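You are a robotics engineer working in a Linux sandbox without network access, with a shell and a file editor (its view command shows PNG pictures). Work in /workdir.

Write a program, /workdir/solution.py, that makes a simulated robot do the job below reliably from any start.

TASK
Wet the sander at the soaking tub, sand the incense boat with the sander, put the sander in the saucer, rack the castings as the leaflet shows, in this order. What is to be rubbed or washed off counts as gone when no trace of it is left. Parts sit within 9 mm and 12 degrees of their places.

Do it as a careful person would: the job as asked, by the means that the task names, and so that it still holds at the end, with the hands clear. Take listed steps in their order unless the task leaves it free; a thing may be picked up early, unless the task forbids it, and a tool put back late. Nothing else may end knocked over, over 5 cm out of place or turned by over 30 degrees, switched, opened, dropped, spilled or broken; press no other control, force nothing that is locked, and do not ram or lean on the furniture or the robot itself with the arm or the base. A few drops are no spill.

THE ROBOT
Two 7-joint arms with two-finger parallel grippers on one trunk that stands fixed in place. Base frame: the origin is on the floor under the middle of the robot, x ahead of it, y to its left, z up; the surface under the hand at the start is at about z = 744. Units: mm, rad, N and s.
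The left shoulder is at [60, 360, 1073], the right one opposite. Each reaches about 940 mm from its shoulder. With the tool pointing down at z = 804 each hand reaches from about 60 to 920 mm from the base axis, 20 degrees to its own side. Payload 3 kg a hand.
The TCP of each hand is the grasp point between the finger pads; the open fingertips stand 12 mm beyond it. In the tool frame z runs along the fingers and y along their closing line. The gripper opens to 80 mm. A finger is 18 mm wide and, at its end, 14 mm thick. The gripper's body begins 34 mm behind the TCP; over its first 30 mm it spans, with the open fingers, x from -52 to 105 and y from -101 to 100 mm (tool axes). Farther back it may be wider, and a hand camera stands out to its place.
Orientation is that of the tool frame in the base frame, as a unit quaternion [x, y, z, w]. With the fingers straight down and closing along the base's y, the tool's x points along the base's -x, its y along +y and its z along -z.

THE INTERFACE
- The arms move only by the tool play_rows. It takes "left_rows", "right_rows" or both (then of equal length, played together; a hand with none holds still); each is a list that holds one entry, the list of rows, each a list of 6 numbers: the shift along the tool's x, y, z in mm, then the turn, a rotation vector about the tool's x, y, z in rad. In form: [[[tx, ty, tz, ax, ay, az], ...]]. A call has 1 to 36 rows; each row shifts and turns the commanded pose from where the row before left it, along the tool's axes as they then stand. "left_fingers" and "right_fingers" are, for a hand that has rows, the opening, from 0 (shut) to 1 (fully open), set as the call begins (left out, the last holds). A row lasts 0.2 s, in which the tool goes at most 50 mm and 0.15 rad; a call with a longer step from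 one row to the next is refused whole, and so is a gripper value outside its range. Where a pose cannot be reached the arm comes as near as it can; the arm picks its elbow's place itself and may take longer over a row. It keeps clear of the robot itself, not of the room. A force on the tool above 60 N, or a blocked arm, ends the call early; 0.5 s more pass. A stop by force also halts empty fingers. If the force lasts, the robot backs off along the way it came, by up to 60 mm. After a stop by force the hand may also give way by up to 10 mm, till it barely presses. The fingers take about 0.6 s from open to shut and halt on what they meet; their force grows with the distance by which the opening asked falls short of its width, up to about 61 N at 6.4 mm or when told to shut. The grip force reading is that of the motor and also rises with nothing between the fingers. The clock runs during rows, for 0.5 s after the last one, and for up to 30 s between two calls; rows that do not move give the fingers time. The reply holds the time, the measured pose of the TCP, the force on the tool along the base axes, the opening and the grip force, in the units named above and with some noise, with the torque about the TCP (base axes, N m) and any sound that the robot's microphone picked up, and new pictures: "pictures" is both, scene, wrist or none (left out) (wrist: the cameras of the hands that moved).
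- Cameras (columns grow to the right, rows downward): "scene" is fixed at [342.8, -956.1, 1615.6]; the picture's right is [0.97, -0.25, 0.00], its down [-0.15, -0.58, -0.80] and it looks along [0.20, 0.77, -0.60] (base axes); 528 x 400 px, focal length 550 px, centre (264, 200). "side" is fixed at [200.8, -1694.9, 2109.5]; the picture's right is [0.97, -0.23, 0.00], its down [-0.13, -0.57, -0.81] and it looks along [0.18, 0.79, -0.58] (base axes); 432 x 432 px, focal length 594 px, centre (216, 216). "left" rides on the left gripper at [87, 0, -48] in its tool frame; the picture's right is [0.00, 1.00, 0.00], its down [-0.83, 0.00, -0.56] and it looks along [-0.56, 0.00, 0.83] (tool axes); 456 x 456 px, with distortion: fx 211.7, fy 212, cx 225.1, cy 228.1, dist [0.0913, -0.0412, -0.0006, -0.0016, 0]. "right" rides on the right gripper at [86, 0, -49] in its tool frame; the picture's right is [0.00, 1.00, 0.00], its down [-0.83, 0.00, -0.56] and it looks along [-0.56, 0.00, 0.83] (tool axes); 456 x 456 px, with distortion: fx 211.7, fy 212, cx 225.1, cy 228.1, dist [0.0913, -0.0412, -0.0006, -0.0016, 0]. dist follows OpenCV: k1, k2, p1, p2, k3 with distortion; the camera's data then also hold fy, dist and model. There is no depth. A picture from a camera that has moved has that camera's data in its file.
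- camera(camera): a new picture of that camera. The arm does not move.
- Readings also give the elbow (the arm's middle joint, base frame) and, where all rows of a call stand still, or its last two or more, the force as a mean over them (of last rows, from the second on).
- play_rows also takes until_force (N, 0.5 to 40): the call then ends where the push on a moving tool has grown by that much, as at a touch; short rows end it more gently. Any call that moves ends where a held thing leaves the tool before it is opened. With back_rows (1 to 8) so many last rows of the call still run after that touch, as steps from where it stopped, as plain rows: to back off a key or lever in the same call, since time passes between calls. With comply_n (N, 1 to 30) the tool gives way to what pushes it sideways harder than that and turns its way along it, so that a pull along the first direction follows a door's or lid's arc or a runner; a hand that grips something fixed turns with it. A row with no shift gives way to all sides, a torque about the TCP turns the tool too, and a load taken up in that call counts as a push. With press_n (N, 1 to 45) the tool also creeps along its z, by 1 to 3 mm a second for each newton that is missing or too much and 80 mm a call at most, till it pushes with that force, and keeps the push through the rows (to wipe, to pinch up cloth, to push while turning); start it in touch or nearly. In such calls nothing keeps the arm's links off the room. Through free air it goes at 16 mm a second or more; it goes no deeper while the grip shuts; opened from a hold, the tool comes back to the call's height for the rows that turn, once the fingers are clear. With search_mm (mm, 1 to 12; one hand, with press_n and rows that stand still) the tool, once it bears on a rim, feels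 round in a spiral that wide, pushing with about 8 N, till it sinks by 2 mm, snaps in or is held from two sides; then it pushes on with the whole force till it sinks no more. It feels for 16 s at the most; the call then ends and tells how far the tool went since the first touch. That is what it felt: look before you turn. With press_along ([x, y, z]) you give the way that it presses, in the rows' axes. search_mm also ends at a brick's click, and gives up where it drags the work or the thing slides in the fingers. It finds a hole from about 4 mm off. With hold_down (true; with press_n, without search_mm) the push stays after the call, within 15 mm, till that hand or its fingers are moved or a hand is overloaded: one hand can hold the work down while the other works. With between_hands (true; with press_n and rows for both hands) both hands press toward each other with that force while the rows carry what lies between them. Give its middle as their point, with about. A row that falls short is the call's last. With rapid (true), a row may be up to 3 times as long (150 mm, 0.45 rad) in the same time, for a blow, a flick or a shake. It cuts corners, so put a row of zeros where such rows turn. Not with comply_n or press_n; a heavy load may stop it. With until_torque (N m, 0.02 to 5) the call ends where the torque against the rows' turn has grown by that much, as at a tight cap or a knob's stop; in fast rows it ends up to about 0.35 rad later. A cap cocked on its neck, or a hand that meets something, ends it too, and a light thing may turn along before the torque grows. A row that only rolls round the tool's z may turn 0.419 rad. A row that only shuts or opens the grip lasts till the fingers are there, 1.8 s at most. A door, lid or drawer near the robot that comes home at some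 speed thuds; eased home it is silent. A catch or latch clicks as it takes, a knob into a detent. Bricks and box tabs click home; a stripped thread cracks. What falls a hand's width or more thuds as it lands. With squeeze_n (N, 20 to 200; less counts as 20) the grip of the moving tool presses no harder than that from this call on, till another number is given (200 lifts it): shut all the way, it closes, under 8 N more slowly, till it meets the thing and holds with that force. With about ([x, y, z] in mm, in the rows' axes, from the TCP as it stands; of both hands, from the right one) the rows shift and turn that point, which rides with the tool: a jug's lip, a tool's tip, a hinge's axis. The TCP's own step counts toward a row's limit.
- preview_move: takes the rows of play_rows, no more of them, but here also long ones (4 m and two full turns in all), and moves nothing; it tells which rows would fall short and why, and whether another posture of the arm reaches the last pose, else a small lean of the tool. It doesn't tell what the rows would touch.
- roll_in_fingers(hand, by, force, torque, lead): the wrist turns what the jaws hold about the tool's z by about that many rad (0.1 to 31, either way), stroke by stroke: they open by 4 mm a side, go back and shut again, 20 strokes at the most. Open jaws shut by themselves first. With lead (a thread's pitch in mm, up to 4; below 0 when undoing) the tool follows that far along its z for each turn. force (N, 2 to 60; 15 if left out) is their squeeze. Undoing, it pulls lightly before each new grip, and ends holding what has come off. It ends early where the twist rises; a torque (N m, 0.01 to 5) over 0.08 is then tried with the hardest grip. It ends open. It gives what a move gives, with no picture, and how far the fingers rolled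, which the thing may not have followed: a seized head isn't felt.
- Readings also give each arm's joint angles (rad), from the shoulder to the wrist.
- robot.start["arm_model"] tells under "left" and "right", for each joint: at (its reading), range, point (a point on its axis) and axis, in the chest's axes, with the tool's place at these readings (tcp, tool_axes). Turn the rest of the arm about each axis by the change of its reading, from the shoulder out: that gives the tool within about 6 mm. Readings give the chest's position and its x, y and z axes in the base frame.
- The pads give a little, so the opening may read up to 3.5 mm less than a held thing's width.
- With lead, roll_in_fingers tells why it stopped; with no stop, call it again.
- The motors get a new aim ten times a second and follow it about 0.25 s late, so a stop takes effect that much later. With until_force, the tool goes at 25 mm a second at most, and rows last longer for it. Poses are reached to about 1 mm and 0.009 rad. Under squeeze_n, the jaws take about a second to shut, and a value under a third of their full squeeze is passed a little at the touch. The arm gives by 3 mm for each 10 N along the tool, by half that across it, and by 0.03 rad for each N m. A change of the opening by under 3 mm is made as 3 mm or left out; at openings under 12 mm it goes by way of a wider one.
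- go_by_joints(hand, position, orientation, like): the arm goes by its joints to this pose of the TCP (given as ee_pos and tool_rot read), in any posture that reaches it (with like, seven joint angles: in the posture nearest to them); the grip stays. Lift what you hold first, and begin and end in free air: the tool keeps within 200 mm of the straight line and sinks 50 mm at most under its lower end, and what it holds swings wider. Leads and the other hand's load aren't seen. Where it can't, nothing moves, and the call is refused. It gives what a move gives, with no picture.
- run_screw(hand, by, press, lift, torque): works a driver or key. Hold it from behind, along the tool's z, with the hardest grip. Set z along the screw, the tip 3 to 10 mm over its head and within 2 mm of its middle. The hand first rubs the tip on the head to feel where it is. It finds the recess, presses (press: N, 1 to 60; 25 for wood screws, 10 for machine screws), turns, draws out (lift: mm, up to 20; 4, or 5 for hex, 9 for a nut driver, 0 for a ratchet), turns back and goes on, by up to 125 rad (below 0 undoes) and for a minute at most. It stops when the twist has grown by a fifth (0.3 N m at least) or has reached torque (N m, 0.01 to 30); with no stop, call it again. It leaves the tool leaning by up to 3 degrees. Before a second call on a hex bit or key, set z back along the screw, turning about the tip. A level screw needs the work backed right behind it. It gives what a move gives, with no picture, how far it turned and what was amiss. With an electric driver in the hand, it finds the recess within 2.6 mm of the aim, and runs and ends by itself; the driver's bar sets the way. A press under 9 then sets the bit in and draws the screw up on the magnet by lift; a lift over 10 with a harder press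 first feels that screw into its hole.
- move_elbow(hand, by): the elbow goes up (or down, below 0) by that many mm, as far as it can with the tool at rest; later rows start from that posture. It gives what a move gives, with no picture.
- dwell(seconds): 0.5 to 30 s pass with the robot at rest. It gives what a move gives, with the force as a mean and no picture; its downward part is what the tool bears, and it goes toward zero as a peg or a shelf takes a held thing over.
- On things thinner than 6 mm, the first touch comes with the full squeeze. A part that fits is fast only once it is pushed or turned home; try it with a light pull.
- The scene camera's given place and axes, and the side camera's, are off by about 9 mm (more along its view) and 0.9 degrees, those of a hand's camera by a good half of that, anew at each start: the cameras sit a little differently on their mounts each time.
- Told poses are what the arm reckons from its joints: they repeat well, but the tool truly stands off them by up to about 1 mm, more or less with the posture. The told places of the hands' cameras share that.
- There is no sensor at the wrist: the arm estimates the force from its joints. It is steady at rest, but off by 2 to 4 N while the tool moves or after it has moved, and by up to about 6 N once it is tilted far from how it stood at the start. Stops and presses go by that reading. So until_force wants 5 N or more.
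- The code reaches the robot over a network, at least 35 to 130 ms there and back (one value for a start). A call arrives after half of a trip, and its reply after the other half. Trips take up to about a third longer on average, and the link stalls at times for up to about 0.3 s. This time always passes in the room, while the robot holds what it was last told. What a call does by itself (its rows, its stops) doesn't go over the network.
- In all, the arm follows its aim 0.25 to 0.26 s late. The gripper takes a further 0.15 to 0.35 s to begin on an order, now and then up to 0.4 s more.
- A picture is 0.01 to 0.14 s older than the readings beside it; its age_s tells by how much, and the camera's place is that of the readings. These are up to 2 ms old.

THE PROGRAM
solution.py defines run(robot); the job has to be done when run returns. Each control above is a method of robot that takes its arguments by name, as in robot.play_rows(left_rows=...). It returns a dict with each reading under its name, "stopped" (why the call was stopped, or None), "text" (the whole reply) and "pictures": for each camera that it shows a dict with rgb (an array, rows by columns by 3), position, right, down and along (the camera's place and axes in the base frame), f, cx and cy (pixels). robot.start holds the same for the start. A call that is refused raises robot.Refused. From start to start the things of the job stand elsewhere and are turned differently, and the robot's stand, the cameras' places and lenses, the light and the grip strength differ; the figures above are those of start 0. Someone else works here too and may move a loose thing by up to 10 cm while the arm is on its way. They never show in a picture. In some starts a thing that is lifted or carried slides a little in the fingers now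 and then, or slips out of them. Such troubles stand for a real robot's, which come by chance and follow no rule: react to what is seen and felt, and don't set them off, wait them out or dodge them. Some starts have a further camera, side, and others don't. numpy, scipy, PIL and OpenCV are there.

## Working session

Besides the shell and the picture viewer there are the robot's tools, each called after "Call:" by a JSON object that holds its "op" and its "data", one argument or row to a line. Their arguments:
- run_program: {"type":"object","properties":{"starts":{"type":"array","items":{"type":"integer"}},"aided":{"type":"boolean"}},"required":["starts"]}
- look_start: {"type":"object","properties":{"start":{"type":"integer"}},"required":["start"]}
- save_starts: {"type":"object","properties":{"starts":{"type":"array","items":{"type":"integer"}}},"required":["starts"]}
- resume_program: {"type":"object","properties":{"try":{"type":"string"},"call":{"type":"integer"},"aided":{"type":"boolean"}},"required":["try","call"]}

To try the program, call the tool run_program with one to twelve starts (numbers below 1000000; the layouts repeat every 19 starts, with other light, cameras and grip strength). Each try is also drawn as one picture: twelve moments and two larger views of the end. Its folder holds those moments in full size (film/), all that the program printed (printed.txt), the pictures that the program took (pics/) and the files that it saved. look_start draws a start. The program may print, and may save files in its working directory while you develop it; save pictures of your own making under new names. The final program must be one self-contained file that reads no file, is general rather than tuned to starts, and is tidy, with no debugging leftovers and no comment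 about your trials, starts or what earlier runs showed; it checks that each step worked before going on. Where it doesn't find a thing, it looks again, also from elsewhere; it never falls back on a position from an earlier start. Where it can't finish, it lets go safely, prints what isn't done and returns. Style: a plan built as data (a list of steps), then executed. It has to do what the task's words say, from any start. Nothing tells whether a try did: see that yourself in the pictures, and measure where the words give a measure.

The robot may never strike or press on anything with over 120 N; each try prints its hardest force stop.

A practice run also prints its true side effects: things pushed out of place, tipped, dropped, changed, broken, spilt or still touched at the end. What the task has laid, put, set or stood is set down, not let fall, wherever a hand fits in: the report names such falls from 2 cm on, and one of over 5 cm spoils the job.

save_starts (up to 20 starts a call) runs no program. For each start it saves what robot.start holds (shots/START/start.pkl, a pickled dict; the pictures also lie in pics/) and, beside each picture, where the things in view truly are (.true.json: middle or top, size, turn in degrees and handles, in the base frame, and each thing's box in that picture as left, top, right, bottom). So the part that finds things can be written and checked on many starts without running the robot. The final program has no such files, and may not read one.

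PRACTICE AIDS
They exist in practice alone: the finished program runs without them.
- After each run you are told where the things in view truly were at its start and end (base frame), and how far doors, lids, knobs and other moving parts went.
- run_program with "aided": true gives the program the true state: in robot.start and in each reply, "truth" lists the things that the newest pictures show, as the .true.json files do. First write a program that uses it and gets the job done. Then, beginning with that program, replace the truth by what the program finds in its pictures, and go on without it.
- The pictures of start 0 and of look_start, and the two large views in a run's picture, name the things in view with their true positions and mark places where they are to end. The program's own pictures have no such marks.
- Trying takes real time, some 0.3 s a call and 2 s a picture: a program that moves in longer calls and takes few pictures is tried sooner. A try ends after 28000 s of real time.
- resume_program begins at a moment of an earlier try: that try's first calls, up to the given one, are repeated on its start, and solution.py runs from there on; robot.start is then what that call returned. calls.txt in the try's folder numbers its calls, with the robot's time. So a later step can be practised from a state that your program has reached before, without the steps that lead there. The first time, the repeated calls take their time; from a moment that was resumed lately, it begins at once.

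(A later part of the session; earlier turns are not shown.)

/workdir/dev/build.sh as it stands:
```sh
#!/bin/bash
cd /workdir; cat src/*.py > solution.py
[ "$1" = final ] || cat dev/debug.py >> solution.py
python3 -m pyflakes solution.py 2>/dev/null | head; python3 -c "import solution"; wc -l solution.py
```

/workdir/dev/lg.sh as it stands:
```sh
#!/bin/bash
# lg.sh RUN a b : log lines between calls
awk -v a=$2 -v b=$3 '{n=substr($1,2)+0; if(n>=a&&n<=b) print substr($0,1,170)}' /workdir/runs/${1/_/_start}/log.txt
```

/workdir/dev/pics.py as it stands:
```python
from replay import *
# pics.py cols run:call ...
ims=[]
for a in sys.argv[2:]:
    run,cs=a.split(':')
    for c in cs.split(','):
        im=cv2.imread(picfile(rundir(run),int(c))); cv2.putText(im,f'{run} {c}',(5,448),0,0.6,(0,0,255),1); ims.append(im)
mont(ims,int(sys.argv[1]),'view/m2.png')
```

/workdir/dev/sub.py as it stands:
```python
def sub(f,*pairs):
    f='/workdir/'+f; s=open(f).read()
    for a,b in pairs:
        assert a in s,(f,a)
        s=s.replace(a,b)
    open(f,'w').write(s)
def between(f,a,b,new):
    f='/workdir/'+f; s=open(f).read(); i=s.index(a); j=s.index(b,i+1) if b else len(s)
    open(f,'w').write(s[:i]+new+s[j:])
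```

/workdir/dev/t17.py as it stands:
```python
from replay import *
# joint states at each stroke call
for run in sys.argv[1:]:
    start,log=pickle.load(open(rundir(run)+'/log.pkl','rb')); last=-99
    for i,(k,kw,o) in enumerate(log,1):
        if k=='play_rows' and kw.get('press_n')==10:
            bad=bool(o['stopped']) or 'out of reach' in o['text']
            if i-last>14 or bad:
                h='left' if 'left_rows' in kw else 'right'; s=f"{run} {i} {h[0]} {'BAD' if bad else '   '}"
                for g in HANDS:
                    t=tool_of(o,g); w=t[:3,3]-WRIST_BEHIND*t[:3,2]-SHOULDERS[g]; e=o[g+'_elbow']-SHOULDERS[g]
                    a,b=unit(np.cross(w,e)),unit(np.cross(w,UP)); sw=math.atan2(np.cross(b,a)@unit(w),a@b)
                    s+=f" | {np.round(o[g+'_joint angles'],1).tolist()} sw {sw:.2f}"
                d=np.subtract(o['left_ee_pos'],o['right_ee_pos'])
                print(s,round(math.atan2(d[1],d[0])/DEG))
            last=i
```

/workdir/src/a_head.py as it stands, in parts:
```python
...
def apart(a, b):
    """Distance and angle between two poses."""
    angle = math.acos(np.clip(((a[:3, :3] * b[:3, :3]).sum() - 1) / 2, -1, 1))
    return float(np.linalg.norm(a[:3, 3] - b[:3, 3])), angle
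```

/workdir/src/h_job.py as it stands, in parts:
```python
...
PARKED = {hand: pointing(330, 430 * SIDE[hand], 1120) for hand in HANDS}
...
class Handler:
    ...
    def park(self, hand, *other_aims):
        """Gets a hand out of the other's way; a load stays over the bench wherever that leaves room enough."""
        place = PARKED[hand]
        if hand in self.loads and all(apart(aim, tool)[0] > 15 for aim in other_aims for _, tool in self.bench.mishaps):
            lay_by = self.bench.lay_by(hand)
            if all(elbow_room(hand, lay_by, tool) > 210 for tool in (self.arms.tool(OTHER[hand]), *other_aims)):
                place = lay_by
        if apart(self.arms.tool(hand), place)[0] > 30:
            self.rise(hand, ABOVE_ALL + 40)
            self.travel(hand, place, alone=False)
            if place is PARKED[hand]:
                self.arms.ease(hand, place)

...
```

```bash
cd /workdir; export OMP_NUM_THREADS=1 OPENBLAS_NUM_THREADS=1; for r in 86 76 80 78; do echo == $r; grep -E 'waits|REFUSED|STOP|smooth|station|SOUND' runs/068_start$r/log.txt | cut -c1-150; done; cd dev; python3 t17.py 068_86 068_76 068_80 068_78; cat ../runs/067_start78/printed.txt; ./lg.sh 068_78 60 110
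```

```text
== 86
[37 t117] station right (584.9,-70.4,731.0,-135) [-26, -14]
[73 t213]   waits right (543.2,-340.1,891.2,88) T160
[117 t356] smooth True
[117 t356]   waits right (545.1,-341.2,890.7,90) T160
[126 t375] STOP stopped in row 4 (left hand): the held thing left the tool; the commanded pose is now the measured one
[148 t423]   waits right (545.0,-341.1,890.7,90) T160
[151 t429]   waits right (545.1,-341.0,890.7,90) T160
[161 t455]   waits right (329.9,-430.3,1120.0,-53) T180
[185 t514]   waits right (545.5,-341.3,890.4,90) T160
[223 t648]   waits right (543.7,-340.5,891.3,90) T160
[229 t658] smooth True
[252 t703] STOP stopped in row 7 (right hand): the held thing left the tool; the commanded pose is now the measured one
[287 t786]   waits right (545.2,-340.0,891.6,90) T160
[289 t791]   waits right (544.6,-340.2,892.0,90) T160
== 76
[38 t110] station right (581.4,-5.2,745.2,-120) [-26, -14]
[92 t234]   waits right (673.4,-214.3,905.7,90) T160
[130 t367]   waits right (670.5,-216.5,904.8,89) T160
[134 t372]   waits right (670.7,-216.6,905.2,89) T160
[136 t376] smooth True
[146 t401]   waits right (330.4,-430.1,1119.7,180) T180
[172 t463]   waits right (672.0,-215.1,905.9,89) T160
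[174 t473]   waits right (671.7,-214.8,906.1,90) T160
[210 t597]   waits right (671.4,-215.3,905.7,89) T160
[216 t607] smooth True
[239 t651] STOP stopped in row 6 (right hand): the held thing left the tool; the commanded pose is now the measured one
== 80
[37 t117] station right (476.1,-290.3,745.5,-90) [-26, -14]
[71 t206]   waits right (586.4,-540.4,906.9,91) T160
[116 t348] smooth True
[204 t591]   waits right (586.2,-539.5,904.9,87) T160
[208 t596]   waits right (586.3,-539.5,905.7,87) T160
[210 t599] smooth True
== 78
[38 t109] station left (624.6,0.2,745.7,90) [-26, -14]
[78 t208]   waits left (614.5,350.6,905.3,-87) T160
[96 t245]   waits left (330.1,430.1,1120.3,-90) T180
[100 t254]   waits left (613.2,350.0,903.9,-90) T160
[130 t310]   waits left (615.3,349.7,906.2,-90) T160
[134 t326]   waits left (329.7,430.4,1120.4,37) T180
[170 t450]   waits left (615.3,350.1,904.8,-91) T160
[176 t458] smooth True
[225 t556]   waits left (614.2,350.5,905.3,-90) T160
[230 t573]   waits left (330.3,429.8,1120.3,180) T180
[266 t698]   waits left (614.4,349.8,905.4,-89) T160
[272 t706] smooth True
[339 t846] STOP stopped in row 29 (left hand): the held thing left the tool; the commanded pose is now the measured one
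068_86 89 r     | [0.2, 1.0, 0.4, 1.5, 0.2, 0.9, -2.0] sw -0.29 | [0.3, 0.5, 0.1, 2.3, 0.2, 0.1, -0.5] sw 0.05 51
068_86 201 r     | [0.2, 1.0, 0.4, 1.5, 0.2, 0.8, -2.0] sw -0.30 | [0.1, 0.6, 0.3, 2.3, -0.5, 0.1, -0.0] sw 0.23 53
068_76 108 r     | [0.3, 0.8, 0.1, 1.8, 0.6, 0.7, -2.1] sw -0.03 | [0.4, 0.5, 0.1, 2.2, 0.3, 0.2, -0.8] sw 0.01 68
068_76 188 r     | [0.3, 0.8, 0.1, 1.8, 0.6, 0.7, -2.1] sw -0.03 | [0.3, 0.6, 0.2, 2.2, 0.0, 0.2, -0.6] sw 0.12 67
068_80 88 r     | [0.8, 0.9, 0.2, 1.6, 0.4, 0.3, -1.1] sw -0.10 | [-0.1, 0.3, 0.1, 2.6, 0.6, 0.4, -2.2] sw -0.03 97
068_80 182 r     | [0.8, 0.9, 0.2, 1.6, 0.4, 0.3, -1.1] sw -0.09 | [-0.3, 0.3, 0.3, 2.6, 0.5, 0.3, -2.1] sw 0.04 96
068_78 148 l     | [0.2, 0.7, 0.3, 2.0, 0.1, 0.4, -1.3] sw -0.16 | [0.1, 0.8, 0.4, 1.9, 0.4, 0.4, -1.6] sw 0.21 96
068_78 244 l     | [0.1, 0.7, 0.4, 2.0, 0.0, 0.4, -1.2] sw -0.21 | [0.1, 0.8, 0.4, 1.9, 0.5, 0.3, -1.6] sw 0.20 95
[46] lay the boat ready: the right hand fell short: stopped in row 5 (right hand): the held thing left the tool; the commanded pose is now the measured one
[73] lay the boat ready: the left hand met something on its way down to the boat
[171] sand the incense boat: the right hand fell short: stopped in row 5 (right hand): the held thing left the tool; the commanded pose is now the measured one
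[454] The job is done.
[62 t167]   confirm sander True (552.0,19.5,745.7,152) 0.75 
[67 t178]   took True 40.0
[71 t189]   in hand sander  [1.3, -0.5, -0.3] -0.4 
[71 t189]   confirm tub True (625.5,256.1,745.7,-176) 0.81 
[76 t202] sand half 3
[78 t208]   waits left (614.5,350.6,905.3,-87) T160
[80 t216] take right boat w56 z-2 l26
[83 t220]   confirm boat True (624.8,0.4,745.7,-90) 0.96 
[87 t229] PRINT sand the incense boat: the right hand met something on its way down to the boat
[92 t235] sand half 3
[94 t238] take right boat w56 z-2 l26
[96 t245]   waits left (330.1,430.1,1120.3,-90) T180
[99 t249]     search boat (685.8,-19.2,745.7,-90) 0.85
[99 t249]   confirm boat True (685.8,-19.2,745.7,-90) 0.85 
[99 t249]   took False 79.6
[99 t249] sanded 3
[99 t249] take right boat w56 z1 l0
[100 t254]   waits left (613.2,350.0,903.9,-90) T160
[102 t257]   confirm boat True (686.4,-18.4,745.7,-90) 0.95 
[107 t268]   took True 54.5
[107 t268] set down right (624.6,0.2,745.7,-90)
[109 t270]   in hand boat  [-0.7, -0.4, -0.0] 0.6 
```

```bash
cd /workdir; export OMP_NUM_THREADS=1 OPENBLAS_NUM_THREADS=1; dev/lg.sh 068_86 108 300 | grep -v search
```

```text
[115 t351]   confirm boat True (586.0,-69.4,731.0,45) 0.95 
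[117 t356]   confirm boat True (585.2,-69.8,731.0,45) 0.9 
[117 t356] smooth True
[117 t356] sanded 3
[117 t356] take left boat w56 z1 l0
[117 t356]   waits right (545.1,-341.2,890.7,90) T160
[120 t362]   confirm boat True (585.0,-70.1,731.0,45) 0.93 
[125 t374]   took True 54.2
[125 t374] set down left (584.9,-70.4,731.0,-135)
[126 t375] STOP stopped in row 4 (left hand): the held thing left the tool; the commanded pose is now the measured one
[126 t375] PRINT sand the incense boat: the left hand fell short: stopped in row 4 (left hand): the held thing left the tool; the commanded pose is now the measured one
[148 t423]   waits right (545.0,-341.1,890.7,90) T160
[151 t429]   inspect boat True (585.2,-70.6,731.0,43) 0.86 
[151 t429] take left boat w56 z3 l20
[151 t429]   waits right (545.1,-341.0,890.7,90) T160
[153 t435]   confirm boat True (585.3,-70.5,731.0,43) 0.92 
[158 t447]   took True 54.2
[158 t447] set down left (584.9,-70.4,731.0,-135)
[161 t455]   waits right (329.9,-430.3,1120.0,-53) T180
[163 t462]   in hand boat  [-0.5, -0.5, -0.6] 0.5 
[167 t470]   lowered -0.3 [0.4, 0.0, 1.9]
[172 t475]   confirm boat True (585.4,-70.7,731.0,-135) 0.9 
[178 t493]   in hand sander  [-0.5, -0.3, 0.6] -0.3 
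[178 t493]   confirm tub True (525.8,217.5,731.0,5) 0.79 
[183 t506] sand half 0
[185 t514]   waits right (545.5,-341.3,890.4,90) T160
[187 t524] take left boat w56 z-2 l26
[190 t528]   confirm boat True (585.7,-69.8,731.0,-135) 0.93 
[195 t540]   took True 54.6
[223 t648]   waits right (543.7,-340.5,891.3,90) T160
[227 t653]   confirm boat True (586.3,-69.8,731.0,-135) 0.92 
[229 t658]   confirm boat True (585.7,-70.2,731.0,-135) 0.94 
[229 t658] smooth True
[229 t658] sanded 0
[229 t658] set down right (521.4,-338.5,734.5,99)
[235 t669]   in hand sander  [0.3, -0.0, -0.1] 0.7 
[235 t669]   confirm saucer True (521.2,-338.8,731.0,99) 0.93 
[239 t679]   lowered -0.4 [1.2, 0.5, -0.4]
[244 t684]   confirm sander True (521.9,-340.6,734.5,100) 0.78 
[244 t684] take right boat w56 z1 l0
[246 t690]   confirm boat True (585.3,-70.3,731.0,-135) 0.96 
[251 t701]   took True 54.2
[251 t701] set down right (626.3,-221.8,744.0,-71)
[252 t703] STOP stopped in row 7 (right hand): the held thing left the tool; the commanded pose is now the measured one
[252 t703] PRINT rack the incense boat: the right hand fell short: stopped in row 7 (right hand): the held thing left the tool; the commanded pose is now the measured one
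[271 t737]   inspect boat True (592.4,-90.7,731.0,-128) 0.9 
[271 t737] take right boat w56 z3 l20
[273 t747]   confirm boat True (592.1,-90.7,731.0,-128) 0.94 
[278 t759]   took True 54.2
[278 t759] set down right (626.3,-221.8,744.0,-71)
[280 t763]   in hand boat  [-0.4, -0.2, 0.4] 0.4 
[280 t763]   confirm drainer False (680.9,-251.0,731.0,-71) 0.0 
[282 t768]   in hand boat  [-0.2, 0.0, -1.0] -0.7 
[284 t773]   in hand boat  [0.3, 0.3, -0.1] 0.1 
[286 t779]   in hand boat  [0.1, -0.1, 0.2] 0.1 
[287 t786]   waits right (545.2,-340.0,891.6,90) T160
[289 t791]   waits right (544.6,-340.2,892.0,90) T160
[298 t815]   lowered -0.4 [1.2, 0.4, 1.0]
```

View /workdir/runs/068_start76/film.png

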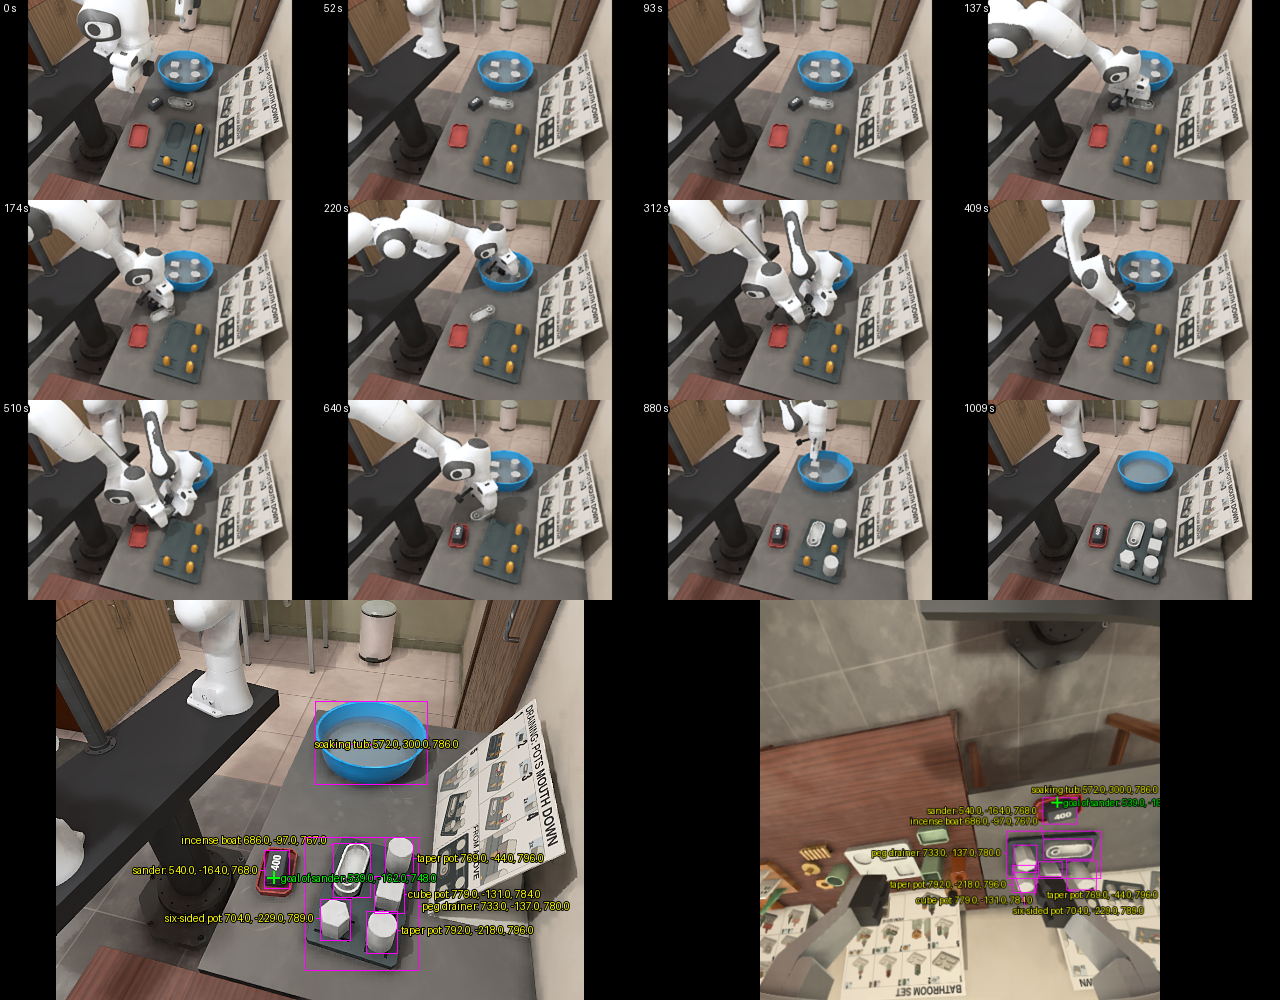

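```bash
cd /workdir; export OMP_NUM_THREADS=1 OPENBLAS_NUM_THREADS=1; python3 dev/pics.py 3 068_86:280,282,284,286,289,291 && echo ok; sed -n 278,299p runs/068_start86/calls.txt | cut -c1-120; cat src/c_vision.py | sed -n 1,200p
```

```text
ok
278 759.4 s play_rows
279 763.1 s play_rows
280 763.2 s camera
281 768.5 s play_rows
282 768.6 s camera
283 772.7 s play_rows
284 772.8 s camera
285 778.8 s play_rows
286 778.9 s camera
287 785.8 s play_rows
288 791.0 s play_rows
289 791.2 s camera
290 795.6 s play_rows
291 795.7 s camera
292 801.5 s play_rows
293 802.6 s move_elbow
294 803.6 s go_by_joints
295 807.0 s play_rows
296 811.0 s play_rows
297 813.6 s play_rows
298 815.0 s play_rows
299 816.9 s play_rows
# ---------------------------------------------------------------- pictures

class View:
    """One picture of a hand camera.  `mount` is the camera's error (mm, mrad), shared by its views."""

    def __init__(self, picture, mount, tool, opening):
        self.rgb, self.mount, self.tool, self.opening = picture["rgb"], mount, tool, opening
        self.told = np.eye(4)
        self.told[:3] = np.array([picture[k] for k in ("right", "down", "along", "position")], float).T
        self.focal = np.array([picture["f"], picture.get("fy", picture["f"])])
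        self.centre = np.array([picture["cx"], picture["cy"]])
        self.dist = np.array(picture.get("dist", np.zeros(5)), float)
        r, g, b = np.log(cv2.GaussianBlur(self.rgb.astype(np.float32), (0, 0), 0.7) + 20).transpose(2, 0, 1)
        self.colour = np.dstack([0.3 * r + 0.55 * g + 0.15 * b, r - g, (r + g) / 2 - b])
        self.open = np.zeros(self.rgb.shape[:2], np.uint8)
        self.remasked()

    def remasked(self):
        """Masks the hand itself, as the camera on its present mount sees it."""
        self.open[4:-4, 4:-4] = 1
        palm = block((-19, 19), (-55, 55), (-34, -45))
        self.cover([apply(self.tool, part) for part in finger_parts(self.opening) + [palm]])
        return self

    def camera(self):
        return self.told @ pose(*self.mount[:3]) @ turned(*self.mount[3:] / 1000)

    def to_pixels(self, local):
        xy = np.clip(local[..., :2] / np.maximum(local[..., 2:], 1.0), -1.35, 1.35)
        x, y = xy[..., 0], xy[..., 1]
        k1, k2, p1, p2, k3 = self.dist
        r2 = np.minimum(x * x + y * y, 2.6)
        gain = 1 + r2 * (k1 + r2 * (k2 + r2 * k3))
        bent = np.stack([x * gain + 2 * p1 * x * y + p2 * (r2 + 2 * x * x),
                         y * gain + 2 * p2 * x * y + p1 * (r2 + 2 * y * y)], -1)
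        return bent * self.focal + self.centre

    def project(self, points):
        return self.to_pixels(apply(inverse(self.camera()), points))

    def directions(self, pixels):
        """Unit rays through some pixels, in the camera's frame."""
        matrix = np.array([[self.focal[0], 0, self.centre[0]], [0, self.focal[1], self.centre[1]], [0, 0, 1]])
        flat = cv2.undistortPoints(pixels[:, None].astype(float), matrix, self.dist)[:, 0]
        return unit(np.c_[flat, np.ones(len(flat))])

    def cover(self, parts):
        """Ignores the pixels behind these convex parts."""
        for points in parts:
            outline = cv2.convexHull(self.project(points).round().astype(np.int32))
            cv2.fillConvexPoly(self.open, outline, 0)
            cv2.polylines(self.open, [outline], True, 0, 7)

    def shows(self, pixels):
        columns, rows = np.moveaxis(pixels.round().astype(int), -1, 0)
        return self.open[rows.clip(0, self.open.shape[0] - 1), columns.clip(0, self.open.shape[1] - 1)] > 0

    def sample(self, pixels):
        return cv2.remap(self.colour, pixels.astype(np.float32), None, cv2.INTER_LINEAR,
                         borderMode=cv2.BORDER_REPLICATE)


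def mount_from_features(views):
    """The mount error that best explains the features which one camera's views have in common."""
    sift = cv2.SIFT_create(contrastThreshold=0.015)
    found = []
    for view in views:
        keys, codes = sift.detectAndCompute(cv2.cvtColor(view.rgb, cv2.COLOR_RGB2GRAY), view.open)
        if len(keys) > 1:
            found.append((view, view.directions(np.array([k.pt for k in keys]) - 0.25), codes))
    pairs = [(a.told, b.told, rays_a[m.queryIdx], rays_b[m.trainIdx])
             for (a, rays_a, codes_a), (b, rays_b, codes_b) in itertools.combinations(found, 2)
             for m, second in cv2.BFMatcher().knnMatch(codes_a, codes_b, k=2)
             if m.distance < 0.75 * second.distance and rays_a[m.queryIdx] @ rays_b[m.trainIdx] < 0.9995]
    if len(pairs) < 30:
        raise Setback("too few features to calibrate a hand camera")
    told_a, told_b, rays_a, rays_b = map(np.array, zip(*pairs))

    def misses(mount):
        error = pose(*mount[:3]) @ turned(*mount[3:] / 1000)
        a, b = told_a @ error, told_b @ error
        r, s = np.einsum("nij,nj->ni", a[:, :3, :3], rays_a), np.einsum("nij,nj->ni", b[:, :3, :3], rays_b)
        m, n = np.cross(b[:, :3, 3] - a[:, :3, 3], r), np.cross(b[:, :3, 3] - a[:, :3, 3], s)
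        pixels = views[0].focal[0] * (m * s).sum(1) / np.sqrt((m * m).sum(1) + (n * n).sum(1) + 1e-9)
        return np.r_[pixels, mount / 40]

    def settled(start):
        rough = least_squares(misses, start, loss="cauchy", f_scale=1.5)
        return least_squares(misses, rough.x, loss="cauchy", f_scale=0.5)

    return min(map(settled, np.vstack([8 * np.eye(6), -8 * np.eye(6)])), key=lambda result: result.cost).x


# ---------------------------------------------------------------- outlines in pictures

Edges = namedtuple("Edges", "points along cues")
Match = namedtuple("Match", "view points cues normals pixels offsets strengths share")


def edges_of(shape, frame, eye, spacing):
    """Points on the outlines that show from `eye`; seen from there, the inside is on their left."""
    outlines = []
    for body in shape.solids:
        points = apply(frame, body.points)
        ahead = unit(points.mean(0) - eye)
        right = unit(np.cross(ahead, [0.6, 0.8, 0.01]))
        flat = (points - eye) @ np.c_[right, np.cross(right, ahead)] / np.maximum((points - eye) @ ahead, 1)[:, None]
        order = cv2.convexHull((flat / np.abs(flat).max()).astype(np.float32), returnPoints=False)[:, 0]
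        outlines.append((points[order], body.cue))
    for ring in shape.loops:
        points = apply(frame, ring.points)
        if frame[:3, :3] @ ring.normal @ unit(eye - points.mean(0)) > 0.15:
            outlines.append((points, ring.cue))
    parts = []
    for points, cue in outlines:
        sides = np.roll(points, -1, 0) - points
        ends = np.r_[0, np.cumsum(np.linalg.norm(sides, axis=1))]
        count = max(8, int(ends[-1] / spacing))
        at = np.interp((np.arange(count) + 0.5) * ends[-1] / count, ends, np.arange(len(ends)))
        side = at.astype(int)
        parts.append((points[side] + (at - side)[:, None] * sides[side], unit(sides[side]), np.tile(cue, (count, 1))))
    return Edges(*map(np.vstack, zip(*parts)))


def span_of(shape):
    return float(np.linalg.norm(np.ptp(shape.solids[0].points, axis=0)))


def hidden(points, eye, screens):
    """Which points lie behind one of the (solid, pose) screens."""
    out = np.zeros(len(points), bool)
    for body, frame in screens:
        local = apply(inverse(frame), np.vstack([points, eye])) @ body.planes[:, :3].T + body.planes[:, 3] + 0.8
        start, change = local[:-1], local[-1] - local[:-1]
        cross = -start / np.where(np.abs(change) < 1e-6, 1e-6, change)
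        enter = np.where(change < 0, cross, 0).max(1).clip(0, None)
        out |= enter < np.where(change >= 0, cross, 1).min(1).clip(None, 1)
    return out


def contrast(slopes, cues):
    """How strongly colour slopes (last axis) speak for edges with these cues."""
    signed = (slopes * cues).sum(-1)
    plain = np.sqrt(slopes[..., 0] ** 2 + 0.3 * (slopes[..., 1] ** 2 + slopes[..., 2] ** 2))
    grey = (cues[..., 1] == 0) & (cues[..., 2] == 0)
    return np.maximum(signed, plain * np.where(grey, np.where(cues[..., 0] == 0, 1.0, 0.2), 0.0))


def match_edges(view, shape, frame, slack, hide=None):
    """Looks up to `slack` mm to both sides of the outline for the edges in the picture."""
    eye = view.camera()[:3, 3]
    edges = edges_of(shape, frame, eye, np.clip(span_of(shape) / 35, 3, 12))
    pixels = view.project(edges.points)
    seen = view.shows(pixels)
    if len(shape.solids) > 1:
        seen &= ~hidden(edges.points, eye, [(body, frame) for body in shape.solids[1:]])
    if hide is not None:
        seen &= ~hide(edges.points, eye)
    if seen.sum() < 6:
        return None
    points, along, cues, pixels = edges.points[seen], edges.along[seen], edges.cues[seen], pixels[seen]
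    tangents = unit(view.project(points + along) - pixels)
    normals = np.c_[tangents[:, 1], -tangents[:, 0]]
    window = np.maximum(slack * view.focal[0] / np.linalg.norm(points - eye, axis=1), 1.5)[:, None]
    steps = np.arange(-math.ceil(window.max()) - 2, math.ceil(window.max()) + 2.1, 0.5)
    lines = pixels[:, None] + steps[:, None] * normals[:, None]
    before, on, after = (view.sample(lines + side * tangents[:, None]) for side in (-1.5, 0, 1.5))
    profile = (before + on + after) / 3
    strength = contrast(profile[:, 2:] - profile[:, :-2], cues[:, None])
    sideways = (after - before)[:, 1:-1] / 3
    straight = strength > 1.5 * np.maximum(contrast(sideways, cues[:, None]), contrast(-sideways, cues[:, None]))
    left, mid, right = strength[:, :-2], strength[:, 1:-1], strength[:, 2:]
    offsets = steps[2:-2] + 0.25 * (right - left) / np.maximum(2 * mid - left - right, 1e-6)
    sure = mid ** 2 / (mid ** 2 + 0.02 ** 2) * ((mid >= left) & (mid > right) & straight[:, 1:-1])
    merit = sure * mid ** 0.3 * np.exp(-(steps[2:-2] / window) ** 2) * (np.abs(steps[2:-2]) <= window + 0.5)
    rows, best = np.arange(len(points)), merit.argmax(1)
    strengths = sure[rows, best] * (merit[rows, best] > 0)
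    offsets = np.where(strengths > 0, offsets[rows, best], 0)
    return Match(view, points, cues, normals, pixels, offsets, strengths, seen.mean())


def matches_in(views, shape, frame, slack, hide):
    return list(filter(None, (match_edges(view, shape, frame, slack, hide) for view in views)))


def pull_of(match, slack):
    """For each matched point: pixels across its edge per mm of shift, and a robust weight."""
    slopes = np.stack([((match.view.project(match.points + 0.1 * axis) - match.pixels) * match.normals).sum(1) / 0.1
                       for axis in np.eye(3)], 1)
    scale = np.maximum(0.4 * slack * np.linalg.norm(slopes, axis=1), 0.7)
    return slopes, match.strengths / (1 + (match.offsets / scale) ** 2) / (1 + 0.25 * (slopes ** 2).sum(1))


def hits(match):
    """For each point of an outline, from 0 to 1: whether it lies on an edge in the picture."""
    per_mm = match.view.focal[0] / np.linalg.norm(match.points - match.view.told[:3, 3], axis=1)
    return match.strengths * np.exp(-(match.offsets / np.maximum(1.5, 1.5 * per_mm)) ** 4)


def agreement(matches):
```

View /workdir/view/m2.png

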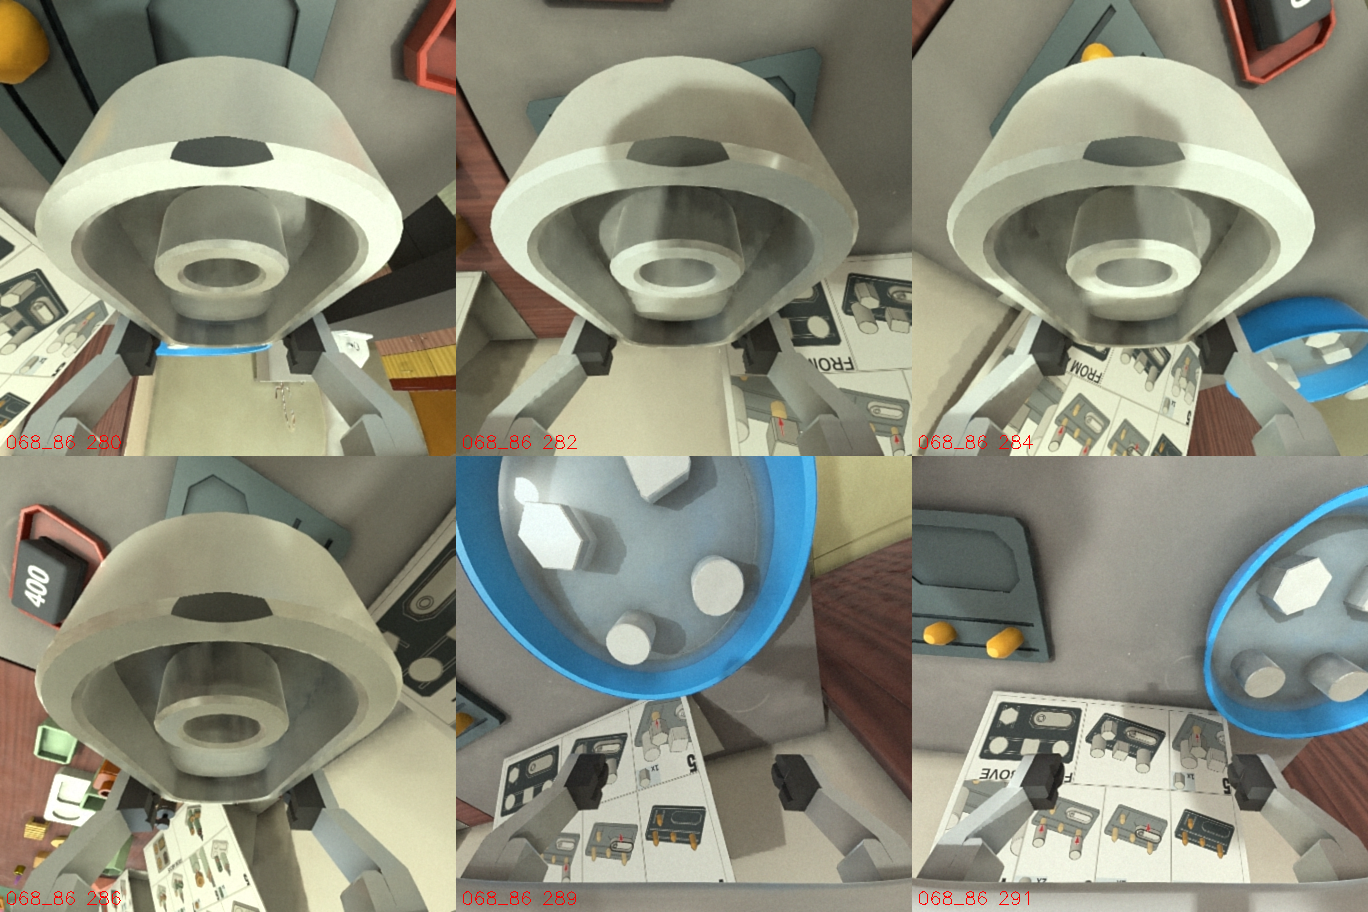

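```bash
cd /workdir; sed -n 200,306p src/c_vision.py
```

```text
def agreement(matches):
    """Share of the outline's points that lie on an edge in the pictures."""
    if not matches or max(match.share for match in matches) < 0.2:
        return 0.0
    return float(np.concatenate([*map(hits, matches), np.zeros(4)]).mean())


def marks_seen(matches, shape):
    """The same for a pot's mouth or the sander's print alone; middling where these face away."""
    marks = [hits(match)[match.cues @ shape.solids[0].cue < 0] for match in matches]
    return float(np.concatenate([*marks, np.full(10, 0.4)]).mean())


SLACKS = (6, 4, 3, 2, 1.5)
FLAT = np.diag([30, 30, 0, 0, 0, 0.5])
LOOSE = np.diag([30, 30, 30, 0.5, 0.5, 0.5])


def fit(views, shape, frame, freedom=FLAT, slacks=SLACKS, hide=None):
    """Draws a pose onto the edges in the views.  The columns of `freedom` are the ways it may move."""
    gone = np.zeros(freedom.shape[1])
    for slack in slacks:
        normal, pull = np.eye(len(gone)), -gone
        for match in matches_in(views, shape, frame, slack, hide):
            slopes, weights = pull_of(match, slack)
            rows = np.c_[slopes, np.cross(match.points - frame[:3, 3], slopes)] @ freedom
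            normal, pull = normal + rows.T * weights @ rows, pull + rows.T @ (weights * match.offsets)
        step = np.linalg.solve(normal, pull)
        gone, frame = gone + step, nudged(frame, freedom @ step)
    return frame, agreement(matches_in(views, shape, frame, 1.5, hide))


def scan(view, shape, rest, low, high, count):
    """The likeliest poses of a thing that rests like `rest`, at any turn, between two corners."""
    span = span_of(shape)
    cell = 2.0 if span < 200 else 3.0 if span < 400 else 5.0
    pad = int(span / 2 / cell) + 20
    columns, rows = (int(n) for n in (np.subtract(high, low) / (2 * cell)) + 1)
    xs, ys = np.meshgrid(low[0] + cell * np.arange(-pad, 2 * columns + pad),
                         low[1] + cell * np.arange(-pad, 2 * rows + pad))
    planes, maps = {}, {}

    def evidence(level, cue, sector):
        if level not in planes:
            pixels = view.project(np.dstack([xs, ys, np.full(xs.shape, rest[2, 3] + level * 2 * cell)]))
            flat = cv2.GaussianBlur(view.sample(pixels), (0, 0), 0.6)
            planes[level] = (cv2.Sobel(flat, -1, 1, 0) / 8, cv2.Sobel(flat, -1, 0, 1) / 8, view.shows(pixels))
        if (level, cue) not in maps:
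            weights = np.float32(cue if any(cue) else LIGHT)
            dx, dy = planes[level][0] @ weights, planes[level][1] @ weights
            size = np.sqrt(dx * dx + dy * dy + 0.015 ** 2)
            maps[level, cue] = (dx / size, dy / size)
        if (level, cue, sector) not in maps:
            dx, dy = maps[level, cue]
            facing = dx * math.cos(sector * PI / 12) + dy * math.sin(sector * PI / 12)
            facing = np.square(np.square(np.maximum(facing, 0) if any(cue) else facing))
            maps[level, cue, sector] = np.where(planes[level][2], cv2.dilate((facing * 100).astype(np.uint8), None), 35)
        return maps[level, cue, sector]

    upright = rest[2, 2] > 0.99
    period = 2 * PI / max(shape.symmetry, 1) if upright else 2 * PI
    yaws = [0.0] if upright and not shape.symmetry else np.arange(0, period, 5 * cell / span)
    edges = edges_of(shape, rest, rest[:3, 3] + 1500 * UP, span / 14)
    levels = np.round((edges.points[:, 2] - rest[2, 3]) / (2 * cell)).astype(int)
    best, best_yaw = np.zeros((rows, columns), np.uint16), np.zeros((rows, columns))
    for yaw in yaws:
        cells = np.round(apply(pose(yaw=yaw), edges.points)[:, :2] / cell).astype(int) + pad
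        sectors = np.round((np.arctan2(edges.along[:, 1], edges.along[:, 0]) + yaw + PI / 2) * 12 / PI).astype(int)
        total = np.zeros((rows, columns), np.uint16)
        for (i, j), level, cue, sector in zip(cells, levels, edges.cues.tolist(), sectors % 24):
            total += evidence(level, tuple(cue), sector)[j:j + 2 * rows:2, i:i + 2 * columns:2]
        best_yaw[total > best] = yaw
        best = np.maximum(best, total)
    found = []
    for _ in range(count):
        j, i = np.unravel_index(best.argmax(), best.shape)
        found.append(pose(low[0] + 2 * cell * i, low[1] + 2 * cell * j, 0, best_yaw[j, i]) @ rest)
        cv2.circle(best, (int(i), int(j)), 3, 0, -1)
    return found


def adjust(views, places, hiders, slack):
    """One joint step for the camera mounts, the things' places and the height that they share."""
    mounts = list({id(view.mount): view.mount for view in views}.values())
    size = 6 * len(mounts) + 3 * len(places) + 1
    normal, pull = np.eye(size) * 0.2, np.zeros(size)
    for view, (k, (name, frame)) in itertools.product(views, enumerate(places.items())):
        match = match_edges(view, SHAPES[name], frame, slack, hiders[name])
        if match is None or match.strengths.mean() < 0.4:
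            continue
        slopes, weights = pull_of(match, slack)
        camera = view.camera()
        m, t = 6 * [mount is view.mount for mount in mounts].index(True), 6 * len(mounts) + 3 * k
        rows = np.zeros((len(slopes), size))
        rows[:, m:m + 3] = -slopes @ view.told[:3, :3]
        rows[:, m + 3:m + 6] = -np.cross(match.points - camera[:3, 3], slopes) @ camera[:3, :3] / 1000
        rows[:, t:t + 2], rows[:, -1] = slopes[:, :2], slopes[:, 2]
        rows[:, t + 2] = np.cross(match.points - frame[:3, 3], slopes)[:, 2] / 100
        normal, pull = normal + rows.T * weights @ rows, pull + rows.T @ (weights * match.offsets)
    step = np.linalg.solve(normal, pull)
    for m, mount in enumerate(mounts):
        mount += step[6 * m:6 * m + 6]
    for name, (dx, dy, turn) in zip(list(places), step[6 * len(mounts):-1].reshape(-1, 3)):
        places[name] = nudged(places[name], np.array([dx, dy, step[-1], 0, 0, turn / 100]))
    return step[-1]
```

```bash
cd /workdir; export OMP_NUM_THREADS=1 OPENBLAS_NUM_THREADS=1; python3 - <<'E'
import sys; sys.path.insert(0,'dev')
from sub import sub
sub('src/h_job.py',('''        place = PARKED[hand]
        if hand in self.loads and all(apart(aim, tool)[0] > 15 for aim in other_aims for _, tool in self.bench.mishaps):
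''','''        place = PARKED[hand]
        failures = sum(apart(aim, tool)[0] < 15 for aim in other_aims for _, tool in self.bench.mishaps)
        if hand in self.loads and failures < 2:
'''))
E
dev/build.sh; python3 dev/rim3.py 067_76 067_77 067_78 067_79 067_80 067_81 067_82 067_83 067_84 067_85 067_91 068_86 && echo ok; cat dev/rim3.py
```

```text
1922 solution.py
ok
from rim2 import *
ims=[]
for run in sys.argv[1:]:
    txt=open(rundir(run)+'/log.txt').read(); bad=[int(x) for x in re.findall(r'\[(\d+) t\d+\] smooth False',txt)]
    R=list(rims(run))
    for i,v,f in R:
        if i in bad or i==R[-1][0]:
            im=rect(v,f,3); cv2.putText(im,f'{run} {i}'+' NOT SMOOTH'*(i in bad),(60,95),0,0.5,(0,0,255),1); ims.append(im)
mont(ims,3,'view/m1.png')
```

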